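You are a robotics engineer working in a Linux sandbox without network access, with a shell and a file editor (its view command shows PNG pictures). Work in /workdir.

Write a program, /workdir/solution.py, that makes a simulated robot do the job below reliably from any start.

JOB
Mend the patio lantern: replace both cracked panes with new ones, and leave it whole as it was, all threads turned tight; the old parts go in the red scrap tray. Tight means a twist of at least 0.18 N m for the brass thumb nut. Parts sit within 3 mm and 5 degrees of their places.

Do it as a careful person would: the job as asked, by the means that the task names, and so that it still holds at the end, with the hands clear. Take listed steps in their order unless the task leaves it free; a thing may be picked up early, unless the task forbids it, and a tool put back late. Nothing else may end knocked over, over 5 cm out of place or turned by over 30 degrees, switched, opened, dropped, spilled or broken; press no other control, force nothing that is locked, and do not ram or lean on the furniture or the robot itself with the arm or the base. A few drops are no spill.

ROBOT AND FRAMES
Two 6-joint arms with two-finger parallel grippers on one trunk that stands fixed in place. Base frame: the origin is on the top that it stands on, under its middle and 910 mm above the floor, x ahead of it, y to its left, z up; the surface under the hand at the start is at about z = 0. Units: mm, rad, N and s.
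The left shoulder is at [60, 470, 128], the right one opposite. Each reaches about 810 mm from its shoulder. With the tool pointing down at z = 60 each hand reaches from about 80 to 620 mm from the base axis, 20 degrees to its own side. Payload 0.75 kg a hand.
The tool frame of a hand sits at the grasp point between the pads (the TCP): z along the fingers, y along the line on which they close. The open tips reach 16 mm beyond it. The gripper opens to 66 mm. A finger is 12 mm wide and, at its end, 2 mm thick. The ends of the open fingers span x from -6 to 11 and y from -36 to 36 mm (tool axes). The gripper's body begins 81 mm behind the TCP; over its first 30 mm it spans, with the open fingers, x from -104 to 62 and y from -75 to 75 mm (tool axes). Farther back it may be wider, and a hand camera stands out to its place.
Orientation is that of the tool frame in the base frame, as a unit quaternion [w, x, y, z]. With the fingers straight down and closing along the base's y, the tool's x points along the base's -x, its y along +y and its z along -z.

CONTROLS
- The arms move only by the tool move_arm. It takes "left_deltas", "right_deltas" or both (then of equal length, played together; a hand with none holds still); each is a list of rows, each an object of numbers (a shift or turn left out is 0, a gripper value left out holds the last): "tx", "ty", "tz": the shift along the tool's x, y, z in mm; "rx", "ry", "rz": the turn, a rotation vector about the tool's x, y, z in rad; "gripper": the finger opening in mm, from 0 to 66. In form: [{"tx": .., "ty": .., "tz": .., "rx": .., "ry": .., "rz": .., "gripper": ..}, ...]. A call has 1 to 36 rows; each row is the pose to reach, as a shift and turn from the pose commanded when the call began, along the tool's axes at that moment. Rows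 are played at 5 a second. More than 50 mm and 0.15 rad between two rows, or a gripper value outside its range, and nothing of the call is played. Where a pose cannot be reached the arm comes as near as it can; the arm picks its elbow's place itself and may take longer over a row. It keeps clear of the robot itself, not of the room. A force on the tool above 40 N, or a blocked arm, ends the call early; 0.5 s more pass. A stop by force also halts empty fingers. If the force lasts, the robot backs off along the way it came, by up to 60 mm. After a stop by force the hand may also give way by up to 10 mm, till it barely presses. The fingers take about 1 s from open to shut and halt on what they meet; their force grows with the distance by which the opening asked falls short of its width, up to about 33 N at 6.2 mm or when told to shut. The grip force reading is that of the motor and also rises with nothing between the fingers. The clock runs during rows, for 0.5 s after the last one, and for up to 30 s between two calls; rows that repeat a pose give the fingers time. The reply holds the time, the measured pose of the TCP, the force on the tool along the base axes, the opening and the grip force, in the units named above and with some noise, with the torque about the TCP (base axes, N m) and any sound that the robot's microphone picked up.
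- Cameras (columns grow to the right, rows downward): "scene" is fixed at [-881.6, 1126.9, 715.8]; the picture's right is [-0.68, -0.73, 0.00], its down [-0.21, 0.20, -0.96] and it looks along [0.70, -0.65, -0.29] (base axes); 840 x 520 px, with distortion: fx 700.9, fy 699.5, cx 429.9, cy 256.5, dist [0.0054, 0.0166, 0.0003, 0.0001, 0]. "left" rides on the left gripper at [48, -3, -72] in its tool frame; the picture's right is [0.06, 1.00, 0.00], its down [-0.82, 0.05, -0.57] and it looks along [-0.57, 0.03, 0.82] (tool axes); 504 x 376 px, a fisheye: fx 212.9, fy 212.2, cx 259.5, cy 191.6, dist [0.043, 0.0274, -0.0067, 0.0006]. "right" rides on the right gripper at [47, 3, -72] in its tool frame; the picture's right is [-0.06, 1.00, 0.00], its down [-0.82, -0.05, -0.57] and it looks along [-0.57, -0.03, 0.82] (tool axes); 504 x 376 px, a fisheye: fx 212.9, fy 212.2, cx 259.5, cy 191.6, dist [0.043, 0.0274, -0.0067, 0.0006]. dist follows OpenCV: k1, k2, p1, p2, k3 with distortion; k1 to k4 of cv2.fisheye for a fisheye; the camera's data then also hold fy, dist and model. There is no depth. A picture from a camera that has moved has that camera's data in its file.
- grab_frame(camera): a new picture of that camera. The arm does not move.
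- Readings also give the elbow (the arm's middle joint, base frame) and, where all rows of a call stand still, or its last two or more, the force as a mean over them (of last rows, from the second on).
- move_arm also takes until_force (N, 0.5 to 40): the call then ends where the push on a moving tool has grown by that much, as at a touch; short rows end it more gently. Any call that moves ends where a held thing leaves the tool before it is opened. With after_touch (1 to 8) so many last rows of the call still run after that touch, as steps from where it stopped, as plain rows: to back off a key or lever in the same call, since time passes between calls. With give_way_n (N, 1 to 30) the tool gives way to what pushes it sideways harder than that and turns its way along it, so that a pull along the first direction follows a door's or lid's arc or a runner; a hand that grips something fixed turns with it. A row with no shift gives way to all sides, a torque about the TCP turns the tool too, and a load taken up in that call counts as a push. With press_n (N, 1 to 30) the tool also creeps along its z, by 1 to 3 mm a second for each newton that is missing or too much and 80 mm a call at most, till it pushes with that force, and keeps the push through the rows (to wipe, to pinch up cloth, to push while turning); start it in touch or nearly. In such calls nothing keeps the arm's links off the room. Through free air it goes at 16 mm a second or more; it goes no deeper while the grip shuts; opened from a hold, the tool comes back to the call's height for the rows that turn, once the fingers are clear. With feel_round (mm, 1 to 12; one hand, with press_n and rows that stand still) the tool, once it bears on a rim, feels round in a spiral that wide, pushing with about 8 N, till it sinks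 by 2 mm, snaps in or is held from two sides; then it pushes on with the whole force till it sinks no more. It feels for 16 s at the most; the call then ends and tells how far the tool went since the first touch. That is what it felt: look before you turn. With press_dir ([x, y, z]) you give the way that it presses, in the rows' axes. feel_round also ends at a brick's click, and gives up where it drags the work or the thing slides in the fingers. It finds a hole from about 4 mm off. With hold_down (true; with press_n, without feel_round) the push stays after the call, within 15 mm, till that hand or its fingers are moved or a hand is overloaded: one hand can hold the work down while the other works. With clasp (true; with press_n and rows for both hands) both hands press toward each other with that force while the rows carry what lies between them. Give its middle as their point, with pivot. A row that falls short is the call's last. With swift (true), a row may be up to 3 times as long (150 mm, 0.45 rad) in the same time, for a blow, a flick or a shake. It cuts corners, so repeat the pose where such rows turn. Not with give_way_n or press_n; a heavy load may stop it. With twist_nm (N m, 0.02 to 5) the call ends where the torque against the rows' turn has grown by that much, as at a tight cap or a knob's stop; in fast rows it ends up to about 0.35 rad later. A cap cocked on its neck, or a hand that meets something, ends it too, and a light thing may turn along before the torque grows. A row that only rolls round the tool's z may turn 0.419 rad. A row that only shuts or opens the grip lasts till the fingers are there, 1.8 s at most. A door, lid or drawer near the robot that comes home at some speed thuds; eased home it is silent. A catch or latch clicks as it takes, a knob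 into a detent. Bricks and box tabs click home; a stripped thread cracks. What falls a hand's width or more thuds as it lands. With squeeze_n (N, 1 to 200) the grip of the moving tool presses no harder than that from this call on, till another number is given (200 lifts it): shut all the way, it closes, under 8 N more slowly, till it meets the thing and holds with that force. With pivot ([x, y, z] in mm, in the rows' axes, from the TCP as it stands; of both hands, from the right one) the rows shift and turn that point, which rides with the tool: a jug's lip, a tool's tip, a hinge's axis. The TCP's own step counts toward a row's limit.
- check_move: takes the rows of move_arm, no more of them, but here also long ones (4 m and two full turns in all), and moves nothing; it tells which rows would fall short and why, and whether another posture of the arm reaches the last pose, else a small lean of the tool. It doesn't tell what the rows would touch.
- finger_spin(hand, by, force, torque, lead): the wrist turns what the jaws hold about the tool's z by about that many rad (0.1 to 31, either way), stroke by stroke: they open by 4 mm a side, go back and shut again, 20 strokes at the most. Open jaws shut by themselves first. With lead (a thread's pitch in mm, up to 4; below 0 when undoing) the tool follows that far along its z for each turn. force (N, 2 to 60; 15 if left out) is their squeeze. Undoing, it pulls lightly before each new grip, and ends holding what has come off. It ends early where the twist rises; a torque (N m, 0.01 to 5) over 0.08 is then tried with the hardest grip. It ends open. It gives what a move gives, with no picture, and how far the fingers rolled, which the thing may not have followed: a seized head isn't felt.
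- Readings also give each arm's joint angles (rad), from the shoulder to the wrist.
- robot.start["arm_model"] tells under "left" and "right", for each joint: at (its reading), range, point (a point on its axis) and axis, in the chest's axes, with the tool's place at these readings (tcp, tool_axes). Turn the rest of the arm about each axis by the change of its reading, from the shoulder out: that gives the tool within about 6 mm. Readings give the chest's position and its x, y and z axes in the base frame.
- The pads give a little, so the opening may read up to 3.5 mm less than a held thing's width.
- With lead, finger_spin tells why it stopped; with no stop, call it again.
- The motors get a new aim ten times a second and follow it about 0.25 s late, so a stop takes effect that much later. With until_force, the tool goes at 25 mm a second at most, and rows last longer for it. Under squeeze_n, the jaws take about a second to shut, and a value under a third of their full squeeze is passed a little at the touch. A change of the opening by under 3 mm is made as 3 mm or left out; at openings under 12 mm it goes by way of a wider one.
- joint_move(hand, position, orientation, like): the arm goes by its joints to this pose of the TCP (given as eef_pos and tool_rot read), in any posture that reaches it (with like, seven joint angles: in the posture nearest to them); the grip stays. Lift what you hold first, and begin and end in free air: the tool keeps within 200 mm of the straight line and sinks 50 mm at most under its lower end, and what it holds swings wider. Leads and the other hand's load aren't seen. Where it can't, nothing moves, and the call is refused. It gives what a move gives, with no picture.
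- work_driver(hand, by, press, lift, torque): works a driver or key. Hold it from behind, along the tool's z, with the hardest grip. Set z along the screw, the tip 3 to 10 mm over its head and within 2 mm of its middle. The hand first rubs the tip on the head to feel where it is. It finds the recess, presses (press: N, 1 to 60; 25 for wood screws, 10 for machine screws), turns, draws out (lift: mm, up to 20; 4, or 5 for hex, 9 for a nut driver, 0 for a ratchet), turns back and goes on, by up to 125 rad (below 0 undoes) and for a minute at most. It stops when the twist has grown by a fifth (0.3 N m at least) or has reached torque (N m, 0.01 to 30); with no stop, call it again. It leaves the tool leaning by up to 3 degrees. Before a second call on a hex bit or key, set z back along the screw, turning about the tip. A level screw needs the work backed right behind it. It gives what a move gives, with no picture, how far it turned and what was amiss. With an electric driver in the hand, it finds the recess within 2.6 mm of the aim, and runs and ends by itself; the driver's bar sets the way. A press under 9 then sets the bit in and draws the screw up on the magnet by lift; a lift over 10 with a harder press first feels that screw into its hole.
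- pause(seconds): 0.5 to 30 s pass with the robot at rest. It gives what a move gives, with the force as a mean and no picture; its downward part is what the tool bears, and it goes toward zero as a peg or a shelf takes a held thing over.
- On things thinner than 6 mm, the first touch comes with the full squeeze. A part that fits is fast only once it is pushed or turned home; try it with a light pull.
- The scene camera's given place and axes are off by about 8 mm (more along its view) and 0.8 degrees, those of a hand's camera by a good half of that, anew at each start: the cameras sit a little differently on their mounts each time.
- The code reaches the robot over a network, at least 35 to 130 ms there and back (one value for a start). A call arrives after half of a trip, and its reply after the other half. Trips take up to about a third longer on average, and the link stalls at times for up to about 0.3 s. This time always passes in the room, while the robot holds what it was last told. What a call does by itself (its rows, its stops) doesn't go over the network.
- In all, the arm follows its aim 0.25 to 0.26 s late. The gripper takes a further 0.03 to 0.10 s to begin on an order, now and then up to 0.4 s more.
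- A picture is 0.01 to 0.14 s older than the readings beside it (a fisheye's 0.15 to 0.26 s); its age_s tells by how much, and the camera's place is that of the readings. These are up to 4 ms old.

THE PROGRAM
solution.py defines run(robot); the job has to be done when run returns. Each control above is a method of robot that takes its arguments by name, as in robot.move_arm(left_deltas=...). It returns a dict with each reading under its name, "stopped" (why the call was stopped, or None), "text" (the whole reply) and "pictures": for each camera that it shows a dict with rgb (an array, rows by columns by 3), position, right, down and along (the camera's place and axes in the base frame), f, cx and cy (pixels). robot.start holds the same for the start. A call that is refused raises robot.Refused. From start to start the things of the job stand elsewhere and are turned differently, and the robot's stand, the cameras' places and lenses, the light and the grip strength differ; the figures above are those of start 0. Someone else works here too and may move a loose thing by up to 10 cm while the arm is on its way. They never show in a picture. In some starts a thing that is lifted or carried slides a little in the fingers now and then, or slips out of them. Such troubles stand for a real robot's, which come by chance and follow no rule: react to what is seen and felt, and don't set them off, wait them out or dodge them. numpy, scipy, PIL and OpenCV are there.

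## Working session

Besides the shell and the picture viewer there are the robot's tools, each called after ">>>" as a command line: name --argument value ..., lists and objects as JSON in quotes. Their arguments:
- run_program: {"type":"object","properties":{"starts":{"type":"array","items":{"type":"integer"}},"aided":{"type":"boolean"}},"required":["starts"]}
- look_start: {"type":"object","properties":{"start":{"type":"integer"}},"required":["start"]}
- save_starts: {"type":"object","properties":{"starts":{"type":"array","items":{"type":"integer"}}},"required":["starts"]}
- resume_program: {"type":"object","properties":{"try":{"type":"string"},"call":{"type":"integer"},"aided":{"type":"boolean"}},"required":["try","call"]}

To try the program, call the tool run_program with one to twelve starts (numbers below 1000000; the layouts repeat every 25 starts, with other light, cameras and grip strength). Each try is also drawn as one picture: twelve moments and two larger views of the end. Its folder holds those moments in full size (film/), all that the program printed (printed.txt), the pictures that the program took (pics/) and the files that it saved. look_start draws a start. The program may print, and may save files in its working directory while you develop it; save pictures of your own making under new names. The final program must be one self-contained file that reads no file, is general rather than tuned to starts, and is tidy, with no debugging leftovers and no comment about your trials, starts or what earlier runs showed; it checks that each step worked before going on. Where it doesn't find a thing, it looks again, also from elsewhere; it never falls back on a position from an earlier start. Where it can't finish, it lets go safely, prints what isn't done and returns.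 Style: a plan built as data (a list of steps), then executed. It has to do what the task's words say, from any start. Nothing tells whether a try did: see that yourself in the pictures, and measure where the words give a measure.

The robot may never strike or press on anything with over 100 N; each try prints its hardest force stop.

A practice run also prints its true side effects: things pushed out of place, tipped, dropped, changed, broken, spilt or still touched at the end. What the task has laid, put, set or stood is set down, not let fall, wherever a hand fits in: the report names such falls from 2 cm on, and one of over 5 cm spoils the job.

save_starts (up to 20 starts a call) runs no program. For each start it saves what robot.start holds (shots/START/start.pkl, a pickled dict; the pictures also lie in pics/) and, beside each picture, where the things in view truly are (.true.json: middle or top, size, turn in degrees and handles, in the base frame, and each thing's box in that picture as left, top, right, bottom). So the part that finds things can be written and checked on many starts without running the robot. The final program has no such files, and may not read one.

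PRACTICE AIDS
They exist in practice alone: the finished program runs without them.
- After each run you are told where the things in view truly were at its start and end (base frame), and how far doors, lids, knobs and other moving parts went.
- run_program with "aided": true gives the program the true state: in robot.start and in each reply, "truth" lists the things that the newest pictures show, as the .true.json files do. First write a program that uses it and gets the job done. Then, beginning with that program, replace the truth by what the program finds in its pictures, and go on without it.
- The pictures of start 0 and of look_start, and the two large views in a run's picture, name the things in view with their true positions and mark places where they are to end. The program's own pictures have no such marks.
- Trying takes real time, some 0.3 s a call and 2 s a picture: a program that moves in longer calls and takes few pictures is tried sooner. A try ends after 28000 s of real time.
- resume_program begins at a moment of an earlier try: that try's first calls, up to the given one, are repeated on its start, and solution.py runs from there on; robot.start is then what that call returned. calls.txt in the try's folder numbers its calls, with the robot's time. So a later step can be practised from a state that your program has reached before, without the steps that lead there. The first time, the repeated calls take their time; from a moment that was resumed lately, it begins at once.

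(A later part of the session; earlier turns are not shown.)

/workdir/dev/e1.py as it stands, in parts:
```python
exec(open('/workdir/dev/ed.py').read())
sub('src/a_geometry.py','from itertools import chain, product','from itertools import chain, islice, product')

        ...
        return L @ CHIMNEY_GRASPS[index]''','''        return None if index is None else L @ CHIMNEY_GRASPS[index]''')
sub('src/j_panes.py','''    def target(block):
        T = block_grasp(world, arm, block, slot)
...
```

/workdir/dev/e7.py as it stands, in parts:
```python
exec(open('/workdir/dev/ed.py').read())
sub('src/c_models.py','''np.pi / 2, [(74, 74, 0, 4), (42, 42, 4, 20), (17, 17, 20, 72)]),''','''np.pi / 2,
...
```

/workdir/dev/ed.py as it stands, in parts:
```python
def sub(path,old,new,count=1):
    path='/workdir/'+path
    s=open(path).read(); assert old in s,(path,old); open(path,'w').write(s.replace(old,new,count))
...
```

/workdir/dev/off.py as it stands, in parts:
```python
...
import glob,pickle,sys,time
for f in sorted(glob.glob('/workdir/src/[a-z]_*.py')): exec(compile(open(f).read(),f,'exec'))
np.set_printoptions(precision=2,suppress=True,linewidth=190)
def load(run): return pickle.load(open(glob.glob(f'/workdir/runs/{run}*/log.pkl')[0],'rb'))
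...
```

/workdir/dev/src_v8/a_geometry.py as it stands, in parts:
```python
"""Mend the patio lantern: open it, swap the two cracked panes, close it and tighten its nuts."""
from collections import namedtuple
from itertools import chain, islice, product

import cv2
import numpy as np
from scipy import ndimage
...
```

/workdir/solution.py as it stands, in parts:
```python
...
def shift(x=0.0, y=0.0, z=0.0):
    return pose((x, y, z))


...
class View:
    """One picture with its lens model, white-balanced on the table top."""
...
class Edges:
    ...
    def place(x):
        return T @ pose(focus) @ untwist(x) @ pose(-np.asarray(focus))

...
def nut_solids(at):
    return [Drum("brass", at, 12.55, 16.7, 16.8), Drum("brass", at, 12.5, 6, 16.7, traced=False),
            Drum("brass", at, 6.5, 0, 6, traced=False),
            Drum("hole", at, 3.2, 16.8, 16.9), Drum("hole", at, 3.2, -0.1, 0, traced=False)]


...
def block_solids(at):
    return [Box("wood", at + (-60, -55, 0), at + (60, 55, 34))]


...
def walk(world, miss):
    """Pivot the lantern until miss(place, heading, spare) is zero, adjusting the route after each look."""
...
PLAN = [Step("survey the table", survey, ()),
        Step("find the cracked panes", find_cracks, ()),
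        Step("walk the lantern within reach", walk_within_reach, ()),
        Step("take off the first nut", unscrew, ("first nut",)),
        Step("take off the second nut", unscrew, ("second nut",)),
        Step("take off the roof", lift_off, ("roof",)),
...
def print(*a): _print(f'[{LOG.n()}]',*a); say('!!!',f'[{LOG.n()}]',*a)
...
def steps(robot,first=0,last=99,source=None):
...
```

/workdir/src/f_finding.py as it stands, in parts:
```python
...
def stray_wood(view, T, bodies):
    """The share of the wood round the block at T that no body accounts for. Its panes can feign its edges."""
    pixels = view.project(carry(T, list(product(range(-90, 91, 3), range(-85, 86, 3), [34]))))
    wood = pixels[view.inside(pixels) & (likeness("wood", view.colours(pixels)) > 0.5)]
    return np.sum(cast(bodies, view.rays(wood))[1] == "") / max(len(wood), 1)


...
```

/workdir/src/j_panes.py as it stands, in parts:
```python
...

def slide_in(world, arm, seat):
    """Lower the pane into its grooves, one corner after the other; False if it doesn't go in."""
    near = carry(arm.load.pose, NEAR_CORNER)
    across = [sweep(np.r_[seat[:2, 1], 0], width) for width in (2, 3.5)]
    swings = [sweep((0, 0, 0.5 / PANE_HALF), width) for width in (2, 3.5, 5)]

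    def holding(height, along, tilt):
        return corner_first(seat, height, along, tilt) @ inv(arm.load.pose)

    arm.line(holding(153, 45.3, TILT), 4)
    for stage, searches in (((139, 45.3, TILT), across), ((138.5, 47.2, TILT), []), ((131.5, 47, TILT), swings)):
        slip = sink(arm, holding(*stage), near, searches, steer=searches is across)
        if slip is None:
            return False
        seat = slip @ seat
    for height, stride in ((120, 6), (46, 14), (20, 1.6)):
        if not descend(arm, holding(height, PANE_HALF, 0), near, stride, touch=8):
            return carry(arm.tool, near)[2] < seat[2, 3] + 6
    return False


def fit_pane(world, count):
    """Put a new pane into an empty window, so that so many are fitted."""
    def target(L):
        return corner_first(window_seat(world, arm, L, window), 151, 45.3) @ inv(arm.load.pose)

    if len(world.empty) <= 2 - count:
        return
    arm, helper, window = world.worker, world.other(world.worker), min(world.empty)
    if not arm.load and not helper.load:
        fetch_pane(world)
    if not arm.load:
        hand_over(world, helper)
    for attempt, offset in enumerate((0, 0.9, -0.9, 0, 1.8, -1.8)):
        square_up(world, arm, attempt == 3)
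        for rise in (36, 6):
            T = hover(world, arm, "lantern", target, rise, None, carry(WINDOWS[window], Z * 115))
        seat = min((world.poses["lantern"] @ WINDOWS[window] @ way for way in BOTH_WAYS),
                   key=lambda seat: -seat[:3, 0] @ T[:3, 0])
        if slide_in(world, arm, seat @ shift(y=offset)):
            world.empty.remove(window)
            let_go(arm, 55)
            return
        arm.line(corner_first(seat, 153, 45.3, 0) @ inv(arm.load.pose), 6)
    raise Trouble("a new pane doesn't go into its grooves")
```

```bash
cd /workdir && cat > dev/lint.py <<'EOF'
import ast,re,collections
src=open('/workdir/solution.py').read(); tree=ast.parse(src)
for i,l in enumerate(src.split('\n'),1):
    if len(l)>120 or l!=l.rstrip(): print('line',i,len(l))
loads=collections.Counter(n.id for n in ast.walk(tree) if isinstance(n,ast.Name) and isinstance(n.ctx,ast.Load))
attrs=collections.Counter(n.attr for n in ast.walk(tree) if isinstance(n,ast.Attribute) and isinstance(n.ctx,ast.Load))
for n in tree.body:
    names=[n.name] if isinstance(n,(ast.FunctionDef,ast.ClassDef)) else [a.asname or a.name for a in n.names] if isinstance(n,(ast.Import,ast.ImportFrom)) else [x.id for t in getattr(n,'targets',[]) for x in ast.walk(t) if isinstance(x,ast.Name)]
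    for k in names:
        if not loads[k]: print('unused',k)
    if isinstance(n,ast.ClassDef):
        for m in n.body:
            if isinstance(m,ast.FunctionDef) and not attrs[m.name] and m.name!='__init__': print('unused method',m.name)
for n in ast.walk(tree):
    if isinstance(n,ast.Attribute) and isinstance(n.ctx,ast.Store) and not attrs[n.attr]: print('attr never read',n.attr)
    if isinstance(n,ast.FunctionDef):
        used={x.id for x in ast.walk(n) if isinstance(x,ast.Name) and isinstance(x.ctx,ast.Load)}
        for k in {a.arg for a in n.args.args}|{x.id for x in ast.walk(n) if isinstance(x,ast.Name) and isinstance(x.ctx,ast.Store)}:
            if k not in used and k not in('_','self'): print('unused local',n.name,k)
import builtins
defined={x.id for x in ast.walk(tree) if isinstance(x,ast.Name) and isinstance(x.ctx,ast.Store)}|{a.arg for x in ast.walk(tree) if isinstance(x,ast.arguments) for a in x.args+x.kwonlyargs+[y for y in (x.vararg,x.kwarg) if y]}|{x.name for x in ast.walk(tree) if isinstance(x,(ast.FunctionDef,ast.ClassDef,ast.ExceptHandler))}|{a.asname or a.name for x in ast.walk(tree) if isinstance(x,(ast.Import,ast.ImportFrom)) for a in x.names}
print('undefined',[k for k in loads if k not in defined and not hasattr(builtins,k)])
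print(len(src.split('\n')),'lines')
EOF
cat src/[a-z]_*.py > solution.py; python dev/lint.py; grep -n "^# ---" solution.py | awk '{print length($0), $0}' | cut -c1-100; python - <<'EOF'
exec(open('/workdir/dev/off.py').read())
C=load('049_start93'); v=View(C[0][2]['pictures']['left'])
print(stray_wood(v,shift(5000,0,-100),[(shift(5000,0,-100),block_solids(np.zeros(3))+nut_solids(np.zeros(3)))]))
EOF
```

```text
unused run
unused local slide_in world
undefined []
2271 lines
78 10:# ---------------------------------------------------------------- geometry
78 91:# -------------------------------------------------------------- kinematics
81 150:# ------------------------------------------------------------------ pictures
81 230:# -------------------------------------------------------------- solid models
81 443:# -------------------------------------------------------------------- models
81 558:# --------------------------------------------------------------- arm control
81 786:# --------------------------------------------------------------------- world
81 960:# ------------------------------------------------------------ finding things
82 1119:# --------------------------------------------------------------- calibration
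82 1246:# -------------------------------------------------------------------- cracks
82 1290:# ------------------------------------------------------------------ handling
85 1485:# ---------------------------------------------------------- walking the lantern
83 1646:# ------------------------------------------------------- roof, frame and nuts
82 1890:# --------------------------------------------------------------------- panes
82 2180:# ---------------------------------------------------------------------- plan
0.0
```

```bash
cd /workdir && cat > /tmp/e.py <<'EOF'
exec(open('/workdir/dev/ed.py').read())
import glob,re
sub('src/j_panes.py','def slide_in(world, arm, seat):','def slide_in(arm, seat):')
sub('src/j_panes.py','slide_in(world, arm, seat @','slide_in(arm, seat @')
sub('src/a_geometry.py','"""Mend the patio lantern: open it, swap the two cracked panes, close it and tighten its nuts."""',
'''"""Mend the patio lantern: open it, swap the two cracked panes, close it and tighten its nuts.

Things are found by fitting solid models to the hand cameras' pictures, which also calibrate the arms. Each grasp
follows a fresh look, and each part is felt into its place. PLAN, near the end, lists the steps.
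Lengths are in mm, angles in rad, forces in N; poses are 4 x 4 matrices.
"""''')
for f in sorted(glob.glob('/workdir/src/[a-z]_*.py')):
    s=open(f).read()
    s=re.sub(r'^# -{10,} (.*)$',lambda m:'# '+'-'*(77-len(m[1]))+' '+m[1],s,flags=re.M)
    s=re.sub(r'\n+(# -{10,} )',r'\n\n\n\1',s)
    if not f.endswith('a_geometry.py'): s='\n\n'+s.lstrip('\n')
    open(f,'w').write(s.rstrip('\n')+'\n')
EOF
python /tmp/e.py; cat src/[a-z]_*.py > solution.py; python dev/lint.py; grep -n -B3 -A3 "^# ---" solution.py | cut -c1-100 | sed -n 1,130p; rm -rf dev/src_v9; cp -r src dev/src_v9
```

```text
unused run
undefined []
2287 lines
13-from scipy.spatial.transform import Rotation
14-
15-
16:# --------------------------------------------------------------------- geometry
17-
18-X, Y, Z = np.eye(3)
19-DEG = np.pi / 180
--
95-DOWN = about(Y, np.pi)
96-
97-
98:# ------------------------------------------------------------------- kinematics
99-
100-SIDE = {"left": -1, "right": 1}
101-UPPER_ARM, ELBOW_OFFSET, FOREARM, HAND = 305.9, 0.196, 300.0, 200.0
--
154-    return pose(reply[side + "_eef_pos"], Rotation.from_quat([x, y, z, w]).as_matrix())
155-
156-
157:# --------------------------------------------------------------------- pictures
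158-
159-class View:
160-    """One picture with its lens model, white-balanced on the table top."""
--
234-    return ramp(total, 1.2, 0.7) * ramp(np.ptp(rgb, axis=-1), 0.20, 0.10)
235-
236-
237:# ----------------------------------------------------------------- solid models
238-
239-class Box:
240-    def __init__(self, material, low, high, bevel=0.0, traced=True):
--
448-            yield view.pose[:3, 3] + distance * ray, np.sqrt(area) * distance / view.focal[0]
449-
450-
451:# ----------------------------------------------------------------------- models
452-
453-STUD, STUD_TIP, POST_TOP = 52.5, 170.0, 143.0
454-PANE_HALF, PANE_HEIGHT, PANE_FLOOR = 46.5, 113.0, 28.0
--
564-    return inv(tool_in_camera(x))
565-
566-
567:# ------------------------------------------------------------------ arm control
568-
569-STIFFNESS = np.array([130.0, 400.0, 250.0, 65.0, 90.0, 8.0])
570-JOINT_LOW = np.array([-1.12, -1.2, 0.42, -2.0, 0.30, -2.90])
--
793-        return view
794-
795-
796:# ------------------------------------------------------------------------ world
797-
798-FINGER_BALLS = np.array([(3, 1, 9, 5), (1, 4, -6, 9), (0, 8, -26, 16), (0, 14, -50, 24)], float)
799-HAND_BALLS = np.array([(x, y, -96, 15) for x in np.linspace(-89, 47, 5) for y in np.linspace(-60
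--
968-            self.travel(arm, pose(shoulder(arm.side) + (250, 0, 210)) @ DOWN)
969-
970-
971:# --------------------------------------------------------------- finding things
972-
973-SURE, UNSURE, FALLEN = (12, 12, 2.5, 0.012, 0.012, 0.06), (25, 25, 20, 0.08, 0.08, 0.1), (25, 25
974-AIM = unit([-0.17, 0, 1])
--
1127-    raise Trouble(f"the {name} is not to be seen")
1128-
1129-
1130:# ------------------------------------------------------------------ calibration
1131-
1132-STATIONS = [(205, 190, 0, 66), (310, 200, 0, 40), (230, 320, 0, 22), (320, 150, 90, 66), (320, 
1133-            (250, 150, -90, 66), (150, 260, 90, 66)]
--
1254-    world.surveyed = True
1255-
1256-
1257:# ----------------------------------------------------------------------- cracks
1258-
1259-def crack_signs(world, view, T):
1260-    """For each window of the lantern at T, how much its bright thin lines in a view speak for 
--
1299-    raise Trouble("the cracked panes can't be told from the sound ones")
1300-
1301-
1302:# --------------------------------------------------------------------- handling
1303-
1304-SPAN = 593.0
1305-TOUCH = 5.0
--
1495-    raise Trouble("there is no free place on the table")
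1496-
1497-
1498:# ---------------------------------------------------------- walking the lantern
1499-# The lantern is too heavy to lift. Held by its chimney and tipped onto a corner, it can be swu
1500-
1501-PIVOTS, FINE_PIVOTS = (np.array([(*68 * corner, angle * DEG) for corner, angle in product(CORNE
--
1657-             + 100 * np.maximum(np.abs(np.angle(heading / turn)) - (13 - spare / 2) * DEG, 0))
1658-
1659-
1660:# --------------------------------------------------------- roof, frame and nuts
1661-
1662-STROKE, STROKE_RISE, NUT_START = 5.48, 0.87, 6.0
1663-TIGHT = 0.30
--
1902-    raise Trouble(f"the {name} doesn't get tight")
1903-
1904-
1905:# ------------------------------------------------------------------------ panes
1906-
1907-BOTH_WAYS = (np.eye(4), about(Z, np.pi))
1908-NEAR_CORNER, TILT = X * PANE_HALF, 3 * DEG
--
2193-    raise Trouble("a new pane doesn't go into its grooves")
2194-
2195-
2196:# ------------------------------------------------------------------------- plan
2197-
2198-def clear_hands(world):
2199-    for arm in world.arms:
```

>>> run_program --starts '[122,123,124,125,126,127,128,129,130,131,132,133]'

```text
start 122: the program ran to its end; ended at 1518 s after 810 calls; force stops 0; side effects: none; picture: runs/050_start122/film.png
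truly, at the start (base frame, mm): patio lantern middle [220.0, -55.0, 85.0], turned 92.0 degrees; lantern pane middle [248.0, -353.0, 65.0], turned 58.0 degrees; lantern pane middle [203.0, -325.0, 65.0], turned 58.0 degrees; lantern pane middle [170.0, -57.0, 85.0], turned 92.0 degrees; lantern pane middle [221.0, -105.0, 85.0], turned -178.0 degrees; lantern frame middle [220.0, -55.0, 148.0], turned 92.0 degrees; lantern roof middle [220.0, -55.0, 189.0], turned 92.0 degrees; brass thumb nut middle [274.0, -106.0, 165.0], turned 92.0 degrees; brass thumb nut middle [165.0, -4.0, 165.0], turned 92.0 degrees; cracked pane middle [269.0, -53.0, 85.0], turned 92.0 degrees; cracked pane middle [218.0, -5.0, 85.0], turned -178.0 degrees; scrap tray top [220.0, 202.0, 4.0], turned 57.0 degrees; pane block middle [225.0, -339.0, 17.0], turned 58.0 degrees; red scrap tray middle [220.0, 202.0, 15.0], turned 57.0 degrees
truly, at the end (base frame, mm): patio lantern middle [224.0, -61.0, 85.0], turned 97.0 degrees; lantern pane middle [218.0, -12.0, 85.0], turned 7.0 degrees; lantern pane middle [274.0, -56.0, 85.0], turned 97.0 degrees; lantern pane middle [174.0, -68.0, 85.0], turned 97.0 degrees; lantern pane middle [230.0, -111.0, 85.0], turned -173.0 degrees; lantern frame middle [225.0, -62.0, 148.0], turned 97.0 degrees; lantern roof middle [225.0, -62.0, 189.0], turned 97.0 degrees; brass thumb nut middle [283.0, -107.0, 165.0], turned -113.0 degrees; brass thumb nut middle [165.0, -16.0, 165.0], turned 34.0 degrees; cracked pane middle [206.0, 164.0, 6.0], turned -56.0 degrees; cracked pane middle [231.0, 213.0, 9.0], turned -9.0 degrees; scrap tray top [220.0, 202.0, 4.0], turned 57.0 degrees; pane block middle [225.0, -339.0, 17.0], turned 58.0 degrees; red scrap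 tray middle [220.0, 202.0, 15.0], turned 57.0 degrees
The lantern is mended.

start 123: the program ran to its end; ended at 1721 s after 888 calls; force stops 0; side effects: none; picture: runs/050_start123/film.png
truly, at the start (base frame, mm): patio lantern middle [229.0, 9.0, 85.0], turned 74.0 degrees; lantern pane middle [224.0, -214.0, 65.0], turned 90.0 degrees; lantern pane middle [171.0, -214.0, 65.0], turned 90.0 degrees; lantern pane middle [181.0, 23.0, 85.0], turned 74.0 degrees; lantern pane middle [215.0, -39.0, 85.0], turned 164.0 degrees; lantern frame middle [229.0, 9.0, 148.0], turned 74.0 degrees; lantern roof middle [229.0, 9.0, 189.0], turned 74.0 degrees; brass thumb nut middle [265.0, -56.0, 165.0], turned 74.0 degrees; brass thumb nut middle [193.0, 74.0, 165.0], turned 74.0 degrees; cracked pane middle [277.0, -5.0, 85.0], turned 74.0 degrees; cracked pane middle [243.0, 57.0, 85.0], turned 164.0 degrees; scrap tray top [264.0, 302.0, 4.0], turned 79.0 degrees; pane block middle [197.0, -214.0, 17.0], turned 90.0 degrees; red scrap tray middle [264.0, 302.0, 15.0], turned 79.0 degrees
truly, at the end (base frame, mm): patio lantern middle [234.0, 9.0, 85.0], turned 73.0 degrees; lantern pane middle [249.0, 56.0, 85.0], turned -17.0 degrees; lantern pane middle [281.0, -6.0, 85.0], turned 73.0 degrees; lantern pane middle [186.0, 23.0, 85.0], turned 73.0 degrees; lantern pane middle [219.0, -40.0, 85.0], turned 163.0 degrees; lantern frame middle [234.0, 8.0, 148.0], turned 73.0 degrees; lantern roof middle [233.0, 8.0, 189.0], turned 73.0 degrees; brass thumb nut middle [269.0, -57.0, 165.0], turned 100.0 degrees; brass thumb nut middle [199.0, 74.0, 165.0], turned -127.0 degrees; cracked pane middle [276.0, 293.0, 6.0], turned -31.0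 degrees; cracked pane middle [267.0, 274.0, 9.0], turned 137.0 degrees; scrap tray top [264.0, 302.0, 4.0], turned 79.0 degrees; red scrap tray middle [264.0, 302.0, 15.0], turned 79.0 degrees; pane block middle [198.0, -213.0, 17.0], turned 90.0 degrees
The lantern is mended.

start 124: the program ran to its end; ended at 1446 s after 750 calls; force stops 0; side effects: none; picture: runs/050_start124/film.png
truly, at the start (base frame, mm): patio lantern middle [219.0, -52.0, 85.0], turned 67.0 degrees; lantern pane middle [288.0, -282.0, 65.0], turned 92.0 degrees; lantern pane middle [235.0, -284.0, 65.0], turned 92.0 degrees; lantern pane middle [173.0, -32.0, 85.0], turned 67.0 degrees; lantern pane middle [200.0, -98.0, 85.0], turned 157.0 degrees; lantern frame middle [219.0, -52.0, 148.0], turned 67.0 degrees; lantern roof middle [219.0, -52.0, 189.0], turned 67.0 degrees; brass thumb nut middle [247.0, -120.0, 165.0], turned 67.0 degrees; brass thumb nut middle [191.0, 17.0, 165.0], turned 67.0 degrees; cracked pane middle [265.0, -71.0, 85.0], turned 67.0 degrees; cracked pane middle [239.0, -6.0, 85.0], turned 157.0 degrees; scrap tray top [225.0, 210.0, 4.0], turned 113.0 degrees; pane block middle [261.0, -283.0, 17.0], turned 92.0 degrees; red scrap tray middle [225.0, 210.0, 15.0], turned 113.0 degrees
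truly, at the end (base frame, mm): patio lantern middle [210.0, -55.0, 85.0], turned 69.0 degrees; lantern pane middle [227.0, -8.0, 85.0], turned -21.0 degrees; lantern pane middle [256.0, -73.0, 85.0], turned 69.0 degrees; lantern pane middle [163.0, -38.0, 85.0], turned 69.0 degrees; lantern pane middle [192.0, -101.0, 85.0], turned 159.0 degrees; lantern frame middle [210.0, -55.0, 148.0], turned 69.0 degrees; lantern roof middle [210.0, -54.0, 189.0], turned 69.0 degrees; brass thumb nut middle [240.0, -123.0, 165.0], turned 135.0 degrees; brass thumb nut middle [180.0, 13.0, 165.0], turned 139.0 degrees; cracked pane middle [219.0, 231.0, 6.0], turned 12.0 degrees; cracked pane middle [214.0, 229.0, 9.0], turned 48.0 degrees; scrap tray top [225.0, 210.0, 4.0], turned 113.0 degrees; pane block middle [279.0, -273.0, 17.0], turned 78.0 degrees; red scrap tray middle [225.0, 210.0, 15.0], turned 113.0 degrees
The lantern is mended.

start 125: the program ran to its end; ended at 1512 s after 785 calls; force stops 0; side effects: none; picture: runs/050_start125/film.png
truly, at the start (base frame, mm): patio lantern middle [167.0, 38.0, 85.0], turned -136.0 degrees; lantern pane middle [243.0, 254.0, 65.0], turned -89.0 degrees; lantern pane middle [296.0, 255.0, 65.0], turned -89.0 degrees; lantern pane middle [202.0, 2.0, 85.0], turned -136.0 degrees; lantern pane middle [203.0, 73.0, 85.0], turned -46.0 degrees; lantern frame middle [167.0, 38.0, 148.0], turned -136.0 degrees; lantern roof middle [167.0, 38.0, 189.0], turned -136.0 degrees; brass thumb nut middle [168.0, 112.0, 165.0], turned -136.0 degrees; brass thumb nut middle [166.0, -36.0, 165.0], turned -136.0 degrees; cracked pane middle [132.0, 74.0, 85.0], turned -136.0 degrees; cracked pane middle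 [131.0, 3.0, 85.0], turned -46.0 degrees; scrap tray top [267.0, -231.0, 4.0], turned -76.0 degrees; pane block middle [269.0, 254.0, 17.0], turned -89.0 degrees; red scrap tray middle [267.0, -231.0, 15.0], turned -76.0 degrees; leaflet middle [685.0, 174.0, 133.0], turned -82.0 degrees
truly, at the end (base frame, mm): patio lantern middle [173.0, 43.0, 85.0], turned -140.0 degrees; lantern pane middle [142.0, 82.0, 85.0], turned -140.0 degrees; lantern pane middle [135.0, 11.0, 85.0], turned 130.0 degrees; lantern pane middle [205.0, 4.0, 85.0], turned -140.0 degrees; lantern pane middle [212.0, 74.0, 85.0], turned -50.0 degrees; lantern frame middle [173.0, 44.0, 148.0], turned -140.0 degrees; lantern roof middle [174.0, 43.0, 189.0], turned -140.0 degrees; brass thumb nut middle [180.0, 117.0, 165.0], turned -70.0 degrees; brass thumb nut middle [166.0, -31.0, 165.0], turned 75.0 degrees; cracked pane middle [278.0, -253.0, 6.0], turned 25.0 degrees; cracked pane middle [265.0, -203.0, 9.0], turned -132.0 degrees; scrap tray top [267.0, -231.0, 4.0], turned -76.0 degrees; pane block middle [270.0, 254.0, 17.0], turned -89.0 degrees; red scrap tray middle [267.0, -231.0, 15.0], turned -76.0 degrees
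The lantern is mended.

start 126: the program ran to its end; ended at 1702 s after 847 calls; force stops 0; side effects: none; picture: runs/050_start126/film.png
truly, at the start (base frame, mm): patio lantern middle [159.0, -4.0, 85.0], turned 84.0 degrees; lantern pane middle [227.0, -209.0, 65.0], turned 88.0 degrees; lantern pane middle [174.0, -207.0, 65.0], turned 88.0 degrees; lantern pane middle [110.0, 1.0, 85.0], turned 84.0 degrees; lantern pane middle [154.0, -53.0, 85.0], turned 174.0 degrees; lantern frame middle [159.0, -4.0, 148.0], turned 84.0 degrees; lantern roof middle [159.0, -4.0, 189.0], turned 84.0 degrees; brass thumb nut middle [206.0, -61.0, 165.0], turned 84.0 degrees; brass thumb nut middle [112.0, 54.0, 165.0], turned 84.0 degrees; cracked pane middle [209.0, -9.0, 85.0], turned 84.0 degrees; cracked pane middle [164.0, 46.0, 85.0], turned 174.0 degrees; scrap tray top [235.0, 238.0, 4.0], turned 100.0 degrees; pane block middle [201.0, -208.0, 17.0], turned 88.0 degrees; red scrap tray middle [235.0, 238.0, 15.0], turned 100.0 degrees
truly, at the end (base frame, mm): patio lantern middle [166.0, -24.0, 85.0], turned 91.0 degrees; lantern pane middle [165.0, 26.0, 85.0], turned 1.0 degrees; lantern pane middle [216.0, -22.0, 85.0], turned 91.0 degrees; lantern pane middle [116.0, -24.0, 85.0], turned 91.0 degrees; lantern pane middle [167.0, -74.0, 85.0], turned -179.0 degrees; lantern frame middle [166.0, -24.0, 148.0], turned 91.0 degrees; lantern roof middle [166.0, -23.0, 189.0], turned 90.0 degrees; brass thumb nut middle [219.0, -76.0, 165.0], turned 18.0 degrees; brass thumb nut middle [112.0, 28.0, 165.0], turned -101.0 degrees; cracked pane middle [236.0, 265.0, 6.0], turned -1.0 degrees; cracked pane middle [242.0, 206.0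, 8.0], turned 152.0 degrees; scrap tray top [235.0, 238.0, 4.0], turned 100.0 degrees; red scrap tray middle [235.0, 238.0, 15.0], turned 100.0 degrees; pane block middle [200.0, -208.0, 17.0], turned 88.0 degrees
The lantern is mended.

start 127: the program ran to its end; ended at 1436 s after 742 calls; force stops 0; side effects: none; picture: runs/050_start127/film.png
truly, at the start (base frame, mm): patio lantern middle [219.0, -54.0, 85.0], turned -19.0 degrees; lantern pane middle [298.0, -253.0, 65.0], turned 87.0 degrees; lantern pane middle [245.0, -250.0, 65.0], turned 87.0 degrees; lantern pane middle [235.0, -6.0, 85.0], turned -19.0 degrees; lantern pane middle [172.0, -38.0, 85.0], turned 71.0 degrees; lantern frame middle [219.0, -54.0, 148.0], turned -19.0 degrees; lantern roof middle [219.0, -54.0, 189.0], turned -19.0 degrees; brass thumb nut middle [153.0, -86.0, 165.0], turned -19.0 degrees; brass thumb nut middle [286.0, -21.0, 165.0], turned -19.0 degrees; cracked pane middle [203.0, -101.0, 85.0], turned -19.0 degrees; cracked pane middle [267.0, -70.0, 85.0], turned 71.0 degrees; scrap tray top [257.0, 259.0, 4.0], turned 79.0 degrees; pane block middle [272.0, -252.0, 17.0], turned 87.0 degrees; red scrap tray middle [257.0, 259.0, 15.0], turned 79.0 degrees
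truly, at the end (base frame, mm): patio lantern middle [227.0, -48.0, 85.0], turned -22.0 degrees; lantern pane middle [273.0, -67.0, 85.0], turned -113.0 degrees; lantern pane middle [208.0, -94.0, 85.0], turned -22.0 degrees; lantern pane middle [246.0, -2.0, 85.0], turned -22.0 degrees; lantern pane middle [181.0, -29.0, 85.0], turned 68.0 degrees; lantern frame middle [228.0, -48.0, 148.0], turned -22.0 degrees; lantern roof middle [228.0, -48.0, 189.0], turned -22.0 degrees; brass thumb nut middle [159.0, -77.0, 165.0], turned -75.0 degrees; brass thumb nut middle [296.0, -19.0, 165.0], turned 87.0 degrees; cracked pane middle [270.0, 286.0, 6.0], turned -21.0 degrees; cracked pane middle [261.0, 234.0, 9.0], turned 134.0 degrees; scrap tray top [257.0, 259.0, 4.0], turned 79.0 degrees; pane block middle [272.0, -252.0, 17.0], turned 87.0 degrees; red scrap tray middle [257.0, 259.0, 15.0], turned 79.0 degrees
The lantern is mended.

start 128: the program ran to its end; ended at 1525 s after 821 calls; force stops 0; side effects: none; picture: runs/050_start128/film.png
truly, at the start (base frame, mm): patio lantern middle [299.0, 124.0, 85.0], turned 56.0 degrees; lantern pane middle [204.0, -126.0, 65.0], turned 63.0 degrees; lantern pane middle [157.0, -102.0, 65.0], turned 63.0 degrees; lantern pane middle [257.0, 153.0, 85.0], turned 56.0 degrees; lantern pane middle [270.0, 83.0, 85.0], turned 146.0 degrees; lantern frame middle [299.0, 124.0, 148.0], turned 56.0 degrees; lantern roof middle [299.0, 124.0, 189.0], turned 56.0 degrees; brass thumb nut middle [312.0, 51.0, 165.0], turned 56.0 degrees; brass thumb nut middle [285.0, 197.0, 165.0], turned 56.0 degrees; cracked pane middle [340.0, 96.0, 85.0], turned 56.0 degrees; cracked pane middle [327.0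, 166.0, 85.0], turned 146.0 degrees; scrap tray top [258.0, 392.0, 4.0], turned 54.0 degrees; red scrap tray middle [258.0, 392.0, 15.0], turned 54.0 degrees
truly, at the end (base frame, mm): patio lantern middle [285.0, 124.0, 85.0], turned 45.0 degrees; lantern pane middle [319.0, 160.0, 85.0], turned 135.0 degrees; lantern pane middle [320.0, 90.0, 85.0], turned -135.0 degrees; lantern pane middle [249.0, 160.0, 85.0], turned 45.0 degrees; lantern pane middle [250.0, 88.0, 85.0], turned 135.0 degrees; lantern frame middle [285.0, 123.0, 148.0], turned 45.0 degrees; lantern roof middle [285.0, 123.0, 189.0], turned 45.0 degrees; brass thumb nut middle [285.0, 50.0, 165.0], turned -46.0 degrees; brass thumb nut middle [284.0, 198.0, 165.0], turned 57.0 degrees; cracked pane middle [274.0, 414.0, 6.0], turned -31.0 degrees; cracked pane middle [281.0, 427.0, 9.0], turned 153.0 degrees; scrap tray top [258.0, 392.0, 4.0], turned 54.0 degrees; red scrap tray middle [258.0, 392.0, 15.0], turned 54.0 degrees
The lantern is mended.

start 129: the program ran to its end; ended at 1589 s after 799 calls; force stops 0; side effects: none; picture: runs/050_start129/film.png
truly, at the start (base frame, mm): patio lantern middle [358.0, -36.0, 85.0], turned 115.0 degrees; lantern pane middle [239.0, -245.0, 65.0], turned 90.0 degrees; lantern pane middle [186.0, -244.0, 65.0], turned 90.0 degrees; lantern pane middle [313.0, -58.0, 85.0], turned 115.0 degrees; lantern pane middle [379.0, -82.0, 85.0], turned -155.0 degrees; lantern frame middle [358.0, -36.0, 148.0], turned 115.0 degrees; lantern roof middle [358.0, -36.0, 189.0], turned 115.0 degrees; brass thumb nut middle [428.0, -62.0, 165.0], turned 115.0 degrees; brass thumb nut middle [288.0, -11.0, 165.0], turned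 115.0 degrees; cracked pane middle [403.0, -15.0, 85.0], turned 115.0 degrees; cracked pane middle [337.0, 9.0, 85.0], turned -155.0 degrees; scrap tray top [177.0, 232.0, 4.0], turned 92.0 degrees; pane block middle [213.0, -245.0, 17.0], turned 90.0 degrees; red scrap tray middle [177.0, 232.0, 15.0], turned 92.0 degrees
truly, at the end (base frame, mm): patio lantern middle [365.0, -47.0, 85.0], turned 108.0 degrees; lantern pane middle [350.0, 1.0, 85.0], turned 18.0 degrees; lantern pane middle [412.0, -31.0, 85.0], turned 108.0 degrees; lantern pane middle [317.0, -62.0, 85.0], turned 108.0 degrees; lantern pane middle [381.0, -95.0, 85.0], turned -162.0 degrees; lantern frame middle [365.0, -47.0, 148.0], turned 108.0 degrees; lantern roof middle [365.0, -47.0, 189.0], turned 108.0 degrees; brass thumb nut middle [431.0, -81.0, 165.0], turned -82.0 degrees; brass thumb nut middle [299.0, -14.0, 165.0], turned 124.0 degrees; cracked pane middle [168.0, 263.0, 6.0], turned -168.0 degrees; cracked pane middle [185.0, 202.0, 8.0], turned 148.0 degrees; scrap tray top [177.0, 232.0, 4.0], turned 92.0 degrees; pane block middle [257.0, -271.0, 17.0], turned 117.0 degrees; red scrap tray middle [177.0, 232.0, 15.0], turned 92.0 degrees
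The lantern is mended.

start 130: the program ran to its end; ended at 1778 s after 921 calls; force stops 0; side effects: none; picture: runs/050_start130/film.png
truly, at the start (base frame, mm): patio lantern middle [286.0, 76.0, 85.0], turned 23.0 degrees; lantern pane middle [306.0, -201.0, 65.0], turned 74.0 degrees; lantern pane middle [255.0, -186.0, 65.0], turned 74.0 degrees; lantern pane middle [266.0, 121.0, 85.0], turned 23.0 degrees; lantern pane middle [240.0, 56.0, 85.0], turned 113.0 degrees; lantern frame middle [286.0, 76.0, 148.0], turned 23.0 degrees; lantern roof middle [286.0, 76.0, 189.0], turned 23.0 degrees; brass thumb nut middle [258.0, 7.0, 165.0], turned 23.0 degrees; brass thumb nut middle [313.0, 144.0, 165.0], turned 23.0 degrees; cracked pane middle [306.0, 30.0, 85.0], turned 23.0 degrees; cracked pane middle [332.0, 95.0, 85.0], turned 113.0 degrees; scrap tray top [316.0, 352.0, 4.0], turned 101.0 degrees; red scrap tray middle [316.0, 352.0, 15.0], turned 101.0 degrees; pane block middle [280.0, -193.0, 17.0], turned 74.0 degrees
truly, at the end (base frame, mm): patio lantern middle [280.0, 70.0, 85.0], turned 20.0 degrees; lantern pane middle [327.0, 87.0, 85.0], turned -70.0 degrees; lantern pane middle [297.0, 23.0, 85.0], turned 20.0 degrees; lantern pane middle [262.0, 116.0, 85.0], turned 20.0 degrees; lantern pane middle [233.0, 52.0, 85.0], turned 110.0 degrees; lantern frame middle [279.0, 70.0, 148.0], turned 20.0 degrees; lantern roof middle [279.0, 71.0, 189.0], turned 20.0 degrees; brass thumb nut middle [249.0, 2.0, 165.0], turned -32.0 degrees; brass thumb nut middle [311.0, 137.0, 165.0], turned 2.0 degrees; cracked pane middle [319.0, 387.0, 6.0], turned 1.0 degrees; cracked pane middle [317.0, 384.0, 9.0],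 turned 164.0 degrees; scrap tray top [316.0, 352.0, 4.0], turned 101.0 degrees; red scrap tray middle [316.0, 352.0, 15.0], turned 101.0 degrees; pane block middle [280.0, -193.0, 17.0], turned 74.0 degrees
take off the first nut: the first nut has slipped out of the fingers
The lantern is mended.

start 131: the program ran to its end; ended at 1480 s after 743 calls; force stops 0; side effects: none; picture: runs/050_start131/film.png
truly, at the start (base frame, mm): patio lantern middle [159.0, -72.0, 85.0], turned -4.0 degrees; lantern pane middle [233.0, -310.0, 65.0], turned 92.0 degrees; lantern pane middle [180.0, -313.0, 65.0], turned 92.0 degrees; lantern pane middle [162.0, -22.0, 85.0], turned -4.0 degrees; lantern pane middle [109.0, -68.0, 85.0], turned 86.0 degrees; lantern frame middle [159.0, -72.0, 148.0], turned -4.0 degrees; lantern roof middle [159.0, -72.0, 189.0], turned -4.0 degrees; brass thumb nut middle [103.0, -120.0, 165.0], turned -4.0 degrees; brass thumb nut middle [215.0, -23.0, 165.0], turned -4.0 degrees; cracked pane middle [155.0, -122.0, 85.0], turned -4.0 degrees; cracked pane middle [209.0, -75.0, 85.0], turned 86.0 degrees; scrap tray top [206.0, 174.0, 4.0], turned 117.0 degrees; pane block middle [207.0, -312.0, 17.0], turned 92.0 degrees; red scrap tray middle [206.0, 174.0, 15.0], turned 117.0 degrees
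truly, at the end (base frame, mm): patio lantern middle [165.0, -64.0, 85.0], turned -4.0 degrees; lantern pane middle [216.0, -66.0, 85.0], turned -94.0 degrees; lantern pane middle [163.0, -113.0, 85.0], turned -4.0 degrees; lantern pane middle [168.0, -14.0, 85.0], turned -4.0 degrees; lantern pane middle [115.0, -61.0, 85.0], turned 86.0 degrees; lantern frame middle [166.0, -63.0, 148.0], turned -4.0 degrees; lantern roof middle [166.0, -63.0, 189.0], turned -4.0 degrees; brass thumb nut middle [110.0, -113.0, 165.0], turned 54.0 degrees; brass thumb nut middle [221.0, -15.0, 165.0], turned -70.0 degrees; cracked pane middle [191.0, 193.0, 6.0], turned -142.0 degrees; cracked pane middle [190.0, 197.0, 9.0], turned 53.0 degrees; scrap tray top [206.0, 175.0, 4.0], turned 117.0 degrees; pane block middle [213.0, -311.0, 17.0], turned 92.0 degrees
The lantern is mended.

start 132: the program ran to its end; ended at 497 s after 197 calls; force stops 0; side effects: none; picture: runs/050_start132/film.png
truly, at the start (base frame, mm): patio lantern middle [76.0, 163.0, 85.0], turned -59.0 degrees; lantern pane middle [231.0, 350.0, 65.0], turned -71.0 degrees; lantern pane middle [282.0, 367.0, 65.0], turned -71.0 degrees; lantern pane middle [118.0, 189.0, 85.0], turned -59.0 degrees; lantern pane middle [49.0, 206.0, 85.0], turned 31.0 degrees; lantern frame middle [76.0, 163.0, 148.0], turned -59.0 degrees; lantern roof middle [76.0, 163.0, 189.0], turned -59.0 degrees; brass thumb nut middle [3.0, 180.0, 165.0], turned -59.0 degrees; brass thumb nut middle [148.0, 146.0, 165.0], turned -59.0 degrees; cracked pane middle [33.0, 137.0, 85.0], turned -59.0 degrees; cracked pane middle [102.0, 120.0, 85.0], turned 31.0 degrees; scrap tray top [223.0, -149.0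, 4.0], turned -90.0 degrees; pane block middle [257.0, 359.0, 17.0], turned -71.0 degrees; leaflet middle [710.0, 182.0, 133.0], turned -91.0 degrees
truly, at the end (base frame, mm): patio lantern middle [202.0, 124.0, 85.0], turned 37.0 degrees; lantern pane middle [231.0, 350.0, 65.0], turned -71.0 degrees; lantern pane middle [282.0, 367.0, 65.0], turned -71.0 degrees; lantern pane middle [171.0, 165.0, 85.0], turned 37.0 degrees; lantern frame middle [202.0, 124.0, 148.0], turned 37.0 degrees; lantern roof middle [202.0, 124.0, 189.0], turned 37.0 degrees; brass thumb nut middle [34.0, 111.0, 11.0], turned 94.0 degrees; brass thumb nut middle [212.0, 198.0, 165.0], turned 37.0 degrees; cracked pane middle [232.0, 85.0, 85.0], turned 37.0 degrees; scrap tray top [222.0, -151.0, 4.0], turned -90.0 degrees; pane block middle [257.0, 359.0, 17.0], turned -71.0 degrees
take off the first nut: the first nut has slipped out of the fingers
take off the first nut: the right hand can't get at the first nut
take off the first nut: the right hand can't get at the first nut
take off the first nut: the right hand can't get at the first nut
take off the first nut: the right hand can't get at the first nut
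take off the first nut: the right hand can't get at the first nut
Not done: take off the first nut; take off the second nut; take off the roof; take off the frame; scrap the first cracked pane; scrap the second cracked pane; fit the first new pane; fit the second new pane; put back the frame; put back the roof; put back the first nut; tighten the first nut; put back the second nut; tighten the second nut; walk the lantern home; clear the hands.

start 133: the program ran to its end; ended at 1480 s after 730 calls; force stops 0; side effects: none; picture: runs/050_start133/film.png
truly, at the start (base frame, mm): patio lantern middle [202.0, -149.0, 85.0], turned -152.0 degrees; lantern pane middle [221.0, 62.0, 65.0], turned -96.0 degrees; lantern pane middle [274.0, 56.0, 65.0], turned -96.0 degrees; lantern pane middle [225.0, -193.0, 85.0], turned -152.0 degrees; lantern pane middle [246.0, -126.0, 85.0], turned -62.0 degrees; lantern frame middle [202.0, -149.0, 148.0], turned -152.0 degrees; lantern roof middle [202.0, -149.0, 189.0], turned -152.0 degrees; brass thumb nut middle [224.0, -78.0, 165.0], turned -152.0 degrees; brass thumb nut middle [180.0, -220.0, 165.0], turned -152.0 degrees; cracked pane middle [178.0, -105.0, 85.0], turned -152.0 degrees; cracked pane middle [158.0, -173.0, 85.0], turned -62.0 degrees; scrap tray top [289.0, -431.0, 4.0], turned -85.0 degrees; red scrap tray middle [289.0, -431.0, 15.0], turned -85.0 degrees
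truly, at the end (base frame, mm): patio lantern middle [200.0, -141.0, 85.0], turned -151.0 degrees; lantern pane middle [176.0, -97.0, 85.0], turned 29.0 degrees; lantern pane middle [157.0, -166.0, 85.0], turned -61.0 degrees; lantern pane middle [224.0, -185.0, 85.0], turned -151.0 degrees; lantern pane middle [243.0, -117.0, 85.0], turned -61.0 degrees; lantern frame middle [200.0, -141.0, 148.0], turned -151.0 degrees; lantern roof middle [201.0, -141.0, 189.0], turned -151.0 degrees; brass thumb nut middle [220.0, -70.0, 165.0], turned 132.0 degrees; brass thumb nut middle [180.0, -213.0, 165.0], turned -111.0 degrees; cracked pane middle [287.0, -397.0, 6.0], turned 11.0 degrees; cracked pane middle [287.0, -403.0, 9.0], turned -167.0 degrees; scrap tray top [289.0, -431.0, 4.0], turned -85.0 degrees; red scrap tray middle [289.0, -431.0, 15.0], turned -85.0 degrees
The lantern is mended.
```

```bash
cd /workdir; grep -l "slipped" runs/0{33,35,44,47,49,50}_*/printed.txt | while read f; do echo "$f: $(grep slipped $f | tr '\n' '|' | cut -c1-200)"; done; python - <<'EOF'
import pickle
C=pickle.load(open('/workdir/runs/049_start93/log.pkl','rb'))
m=C[0][2]['arm_model']
for s in ('left','right'):
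    js=m[s]['joints'] if isinstance(m[s],dict) and 'joints' in m[s] else m[s]
    print(s,[j['range'] for j in js] if isinstance(js,list) else js)
EOF
```

```text
runs/033_start46/printed.txt: [255] take off the frame: the frame has slipped out of the fingers|
runs/035_start50/printed.txt: [154] take off the first nut: the first nut has slipped out of the fingers|
runs/035_start54/printed.txt: [213] take off the second nut: the second nut has slipped out of the fingers|
runs/035_start56/printed.txt: [132] take off the first nut: the first nut has slipped out of the fingers|
runs/035_start57/printed.txt: [227] take off the second nut: the second nut has slipped out of the fingers|
runs/044_start71/printed.txt: [579] put back the frame: the frame has slipped out of the fingers|
runs/044_start72/printed.txt: [459] put back the frame: the frame has slipped out of the fingers|[592] put back the first nut: the first nut has slipped out of the fingers|
runs/047_start78/printed.txt: [113] take off the first nut: the first nut has slipped out of the fingers|
runs/047_start85/printed.txt: [607] put back the first nut: the first nut has slipped out of the fingers|
runs/049_start93/printed.txt: [285] take off the frame: the frame has slipped out of the fingers|
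runs/050_start130/printed.txt: take off the first nut: the first nut has slipped out of the fingers|
runs/050_start132/printed.txt: take off the first nut: the first nut has slipped out of the fingers|
left {'at': [0.61575, -0.32271, 0.0, 1.49662, -0.0007, 1.97449, 0.61401], 'range': [[-3.05433, 3.05433], [-1.81514, 1.22173], [0.0, 0.0], [0.03491, 3.10669], [-3.05433, 3.05433], [-1.8326, 2.19911], [-3.05433, 3.05433]], 'point': [[60.0, 470.0, -48.0], [60.0, 470.0, 0.0], [60.0, 470.0, 0.0], [28.4, 492.3, 303.4], [179.0, 385.8, 380.8], [254.3, 332.5, 419.4], [253.8, 333.0, 314.7]], 'axis': [[0.0, 0.0, -1.0], [0.5776, 0.8163, 0.0], [0.0, 0.0, 0.0], [0.5776, 0.8163, 0.0], [-0.7529, 0.5327, -0.3866], [0.5774, 0.8165, 0.0006], [0.0051, -0.0043, 1.0]], 'slides': [False, False, False, False, False, False, False], 'tcp': [253.3, 333.4, 219.7], 'tool_axes': [[-1.0, 0.0008, 0.0043], [0.0008, 1.0, 0.0043], [-0.0043, 0.0043, -1.0]]}
right {'at': [0.00227, -0.31486, 0.0, 1.50657, -0.00175, 1.95826, -0.00279], 'range': [[-3.05433, 3.05433], [-1.81514, 1.22173], [0.0, 0.0], [0.03491, 3.10669], [-3.05433, 3.05433], [-1.8326, 2.19911], [-3.05433, 3.05433]], 'point': [[60.0, -470.0, -48.0], [60.0, -470.0, 0.0], [60.0, -470.0, 0.0], [23.7, -470.1, 303.7], [209.5, -469.7, 377.7], [302.4, -469.5, 414.7], [301.5, -469.6, 310.0]], 'axis': [[0.0, 0.0, 1.0], [-0.0022, 1.0, 0.0], [0.0, 0.0, 0.0], [-0.0022, 1.0, 0.0], [0.929, 0.002, 0.37], [-0.0016, 1.0, -0.0016], [-0.0085, -0.0016, -1.0]], 'slides': [False, False, False, False, False, False, False], 'tcp': [300.8, -469.8, 215.0], 'tool_axes': [[-1.0, -0.0035, 0.0077], [-0.0035, 1.0, -0.0015], [-0.0077, -0.0016, -1.0]]}
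```

View /workdir/runs/050_start132/film.png

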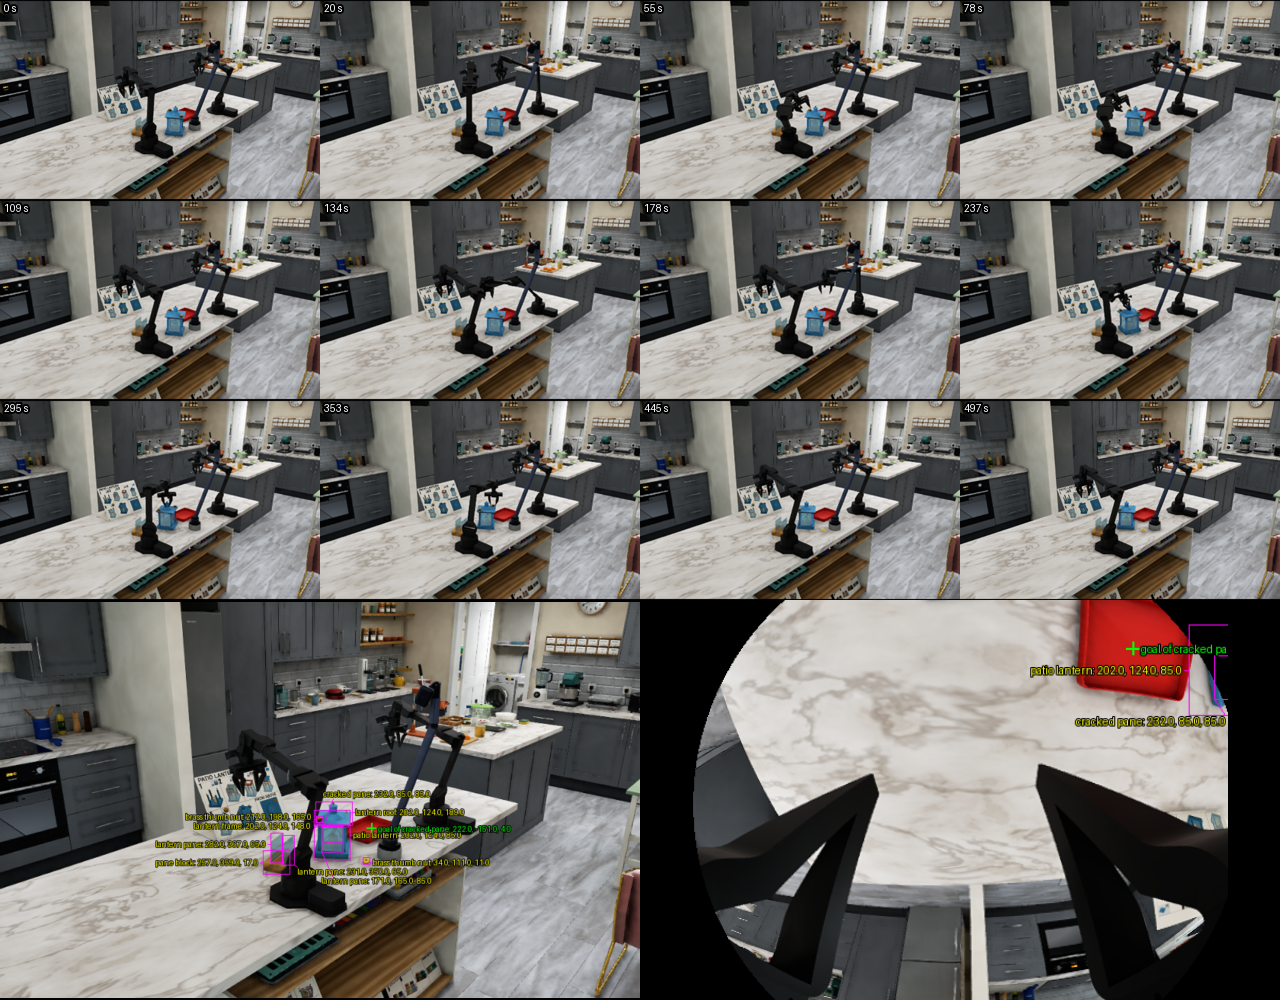

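```bash
cd /workdir && ls && ls runs | tail -15 && cat src/[a-z]_*.py | diff - solution.py && echo same && python dev/lint.py; wc -l src/*.py; cat runs/050_start132/printed.txt | tail -30
```

```text
dev
pics
runs
shots
solution.py
src
start0
049_start96
049_start97
049_start98
050_start122
050_start123
050_start124
050_start125
050_start126
050_start127
050_start128
050_start129
050_start130
050_start131
050_start132
050_start133
same
unused run
undefined []
2287 lines
   154 src/a_geometry.py
   294 src/b_vision.py
   116 src/c_models.py
   229 src/d_arm.py
   175 src/e_world.py
   331 src/f_finding.py
   196 src/g_handling.py
   162 src/h_walking.py
   245 src/i_parts.py
   291 src/j_panes.py
    29 src/k_plan.py
    64 src/l_run.py
  2286 total
take off the first nut: the first nut has slipped out of the fingers
take off the first nut: the right hand can't get at the first nut
take off the first nut: the right hand can't get at the first nut
take off the first nut: the right hand can't get at the first nut
take off the first nut: the right hand can't get at the first nut
take off the first nut: the right hand can't get at the first nut
Not done: take off the first nut; take off the second nut; take off the roof; take off the frame; scrap the first cracked pane; scrap the second cracked pane; fit the first new pane; fit the second new pane; put back the frame; put back the roof; put back the first nut; tighten the first nut; put back the second nut; tighten the second nut; walk the lantern home; clear the hands.
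```

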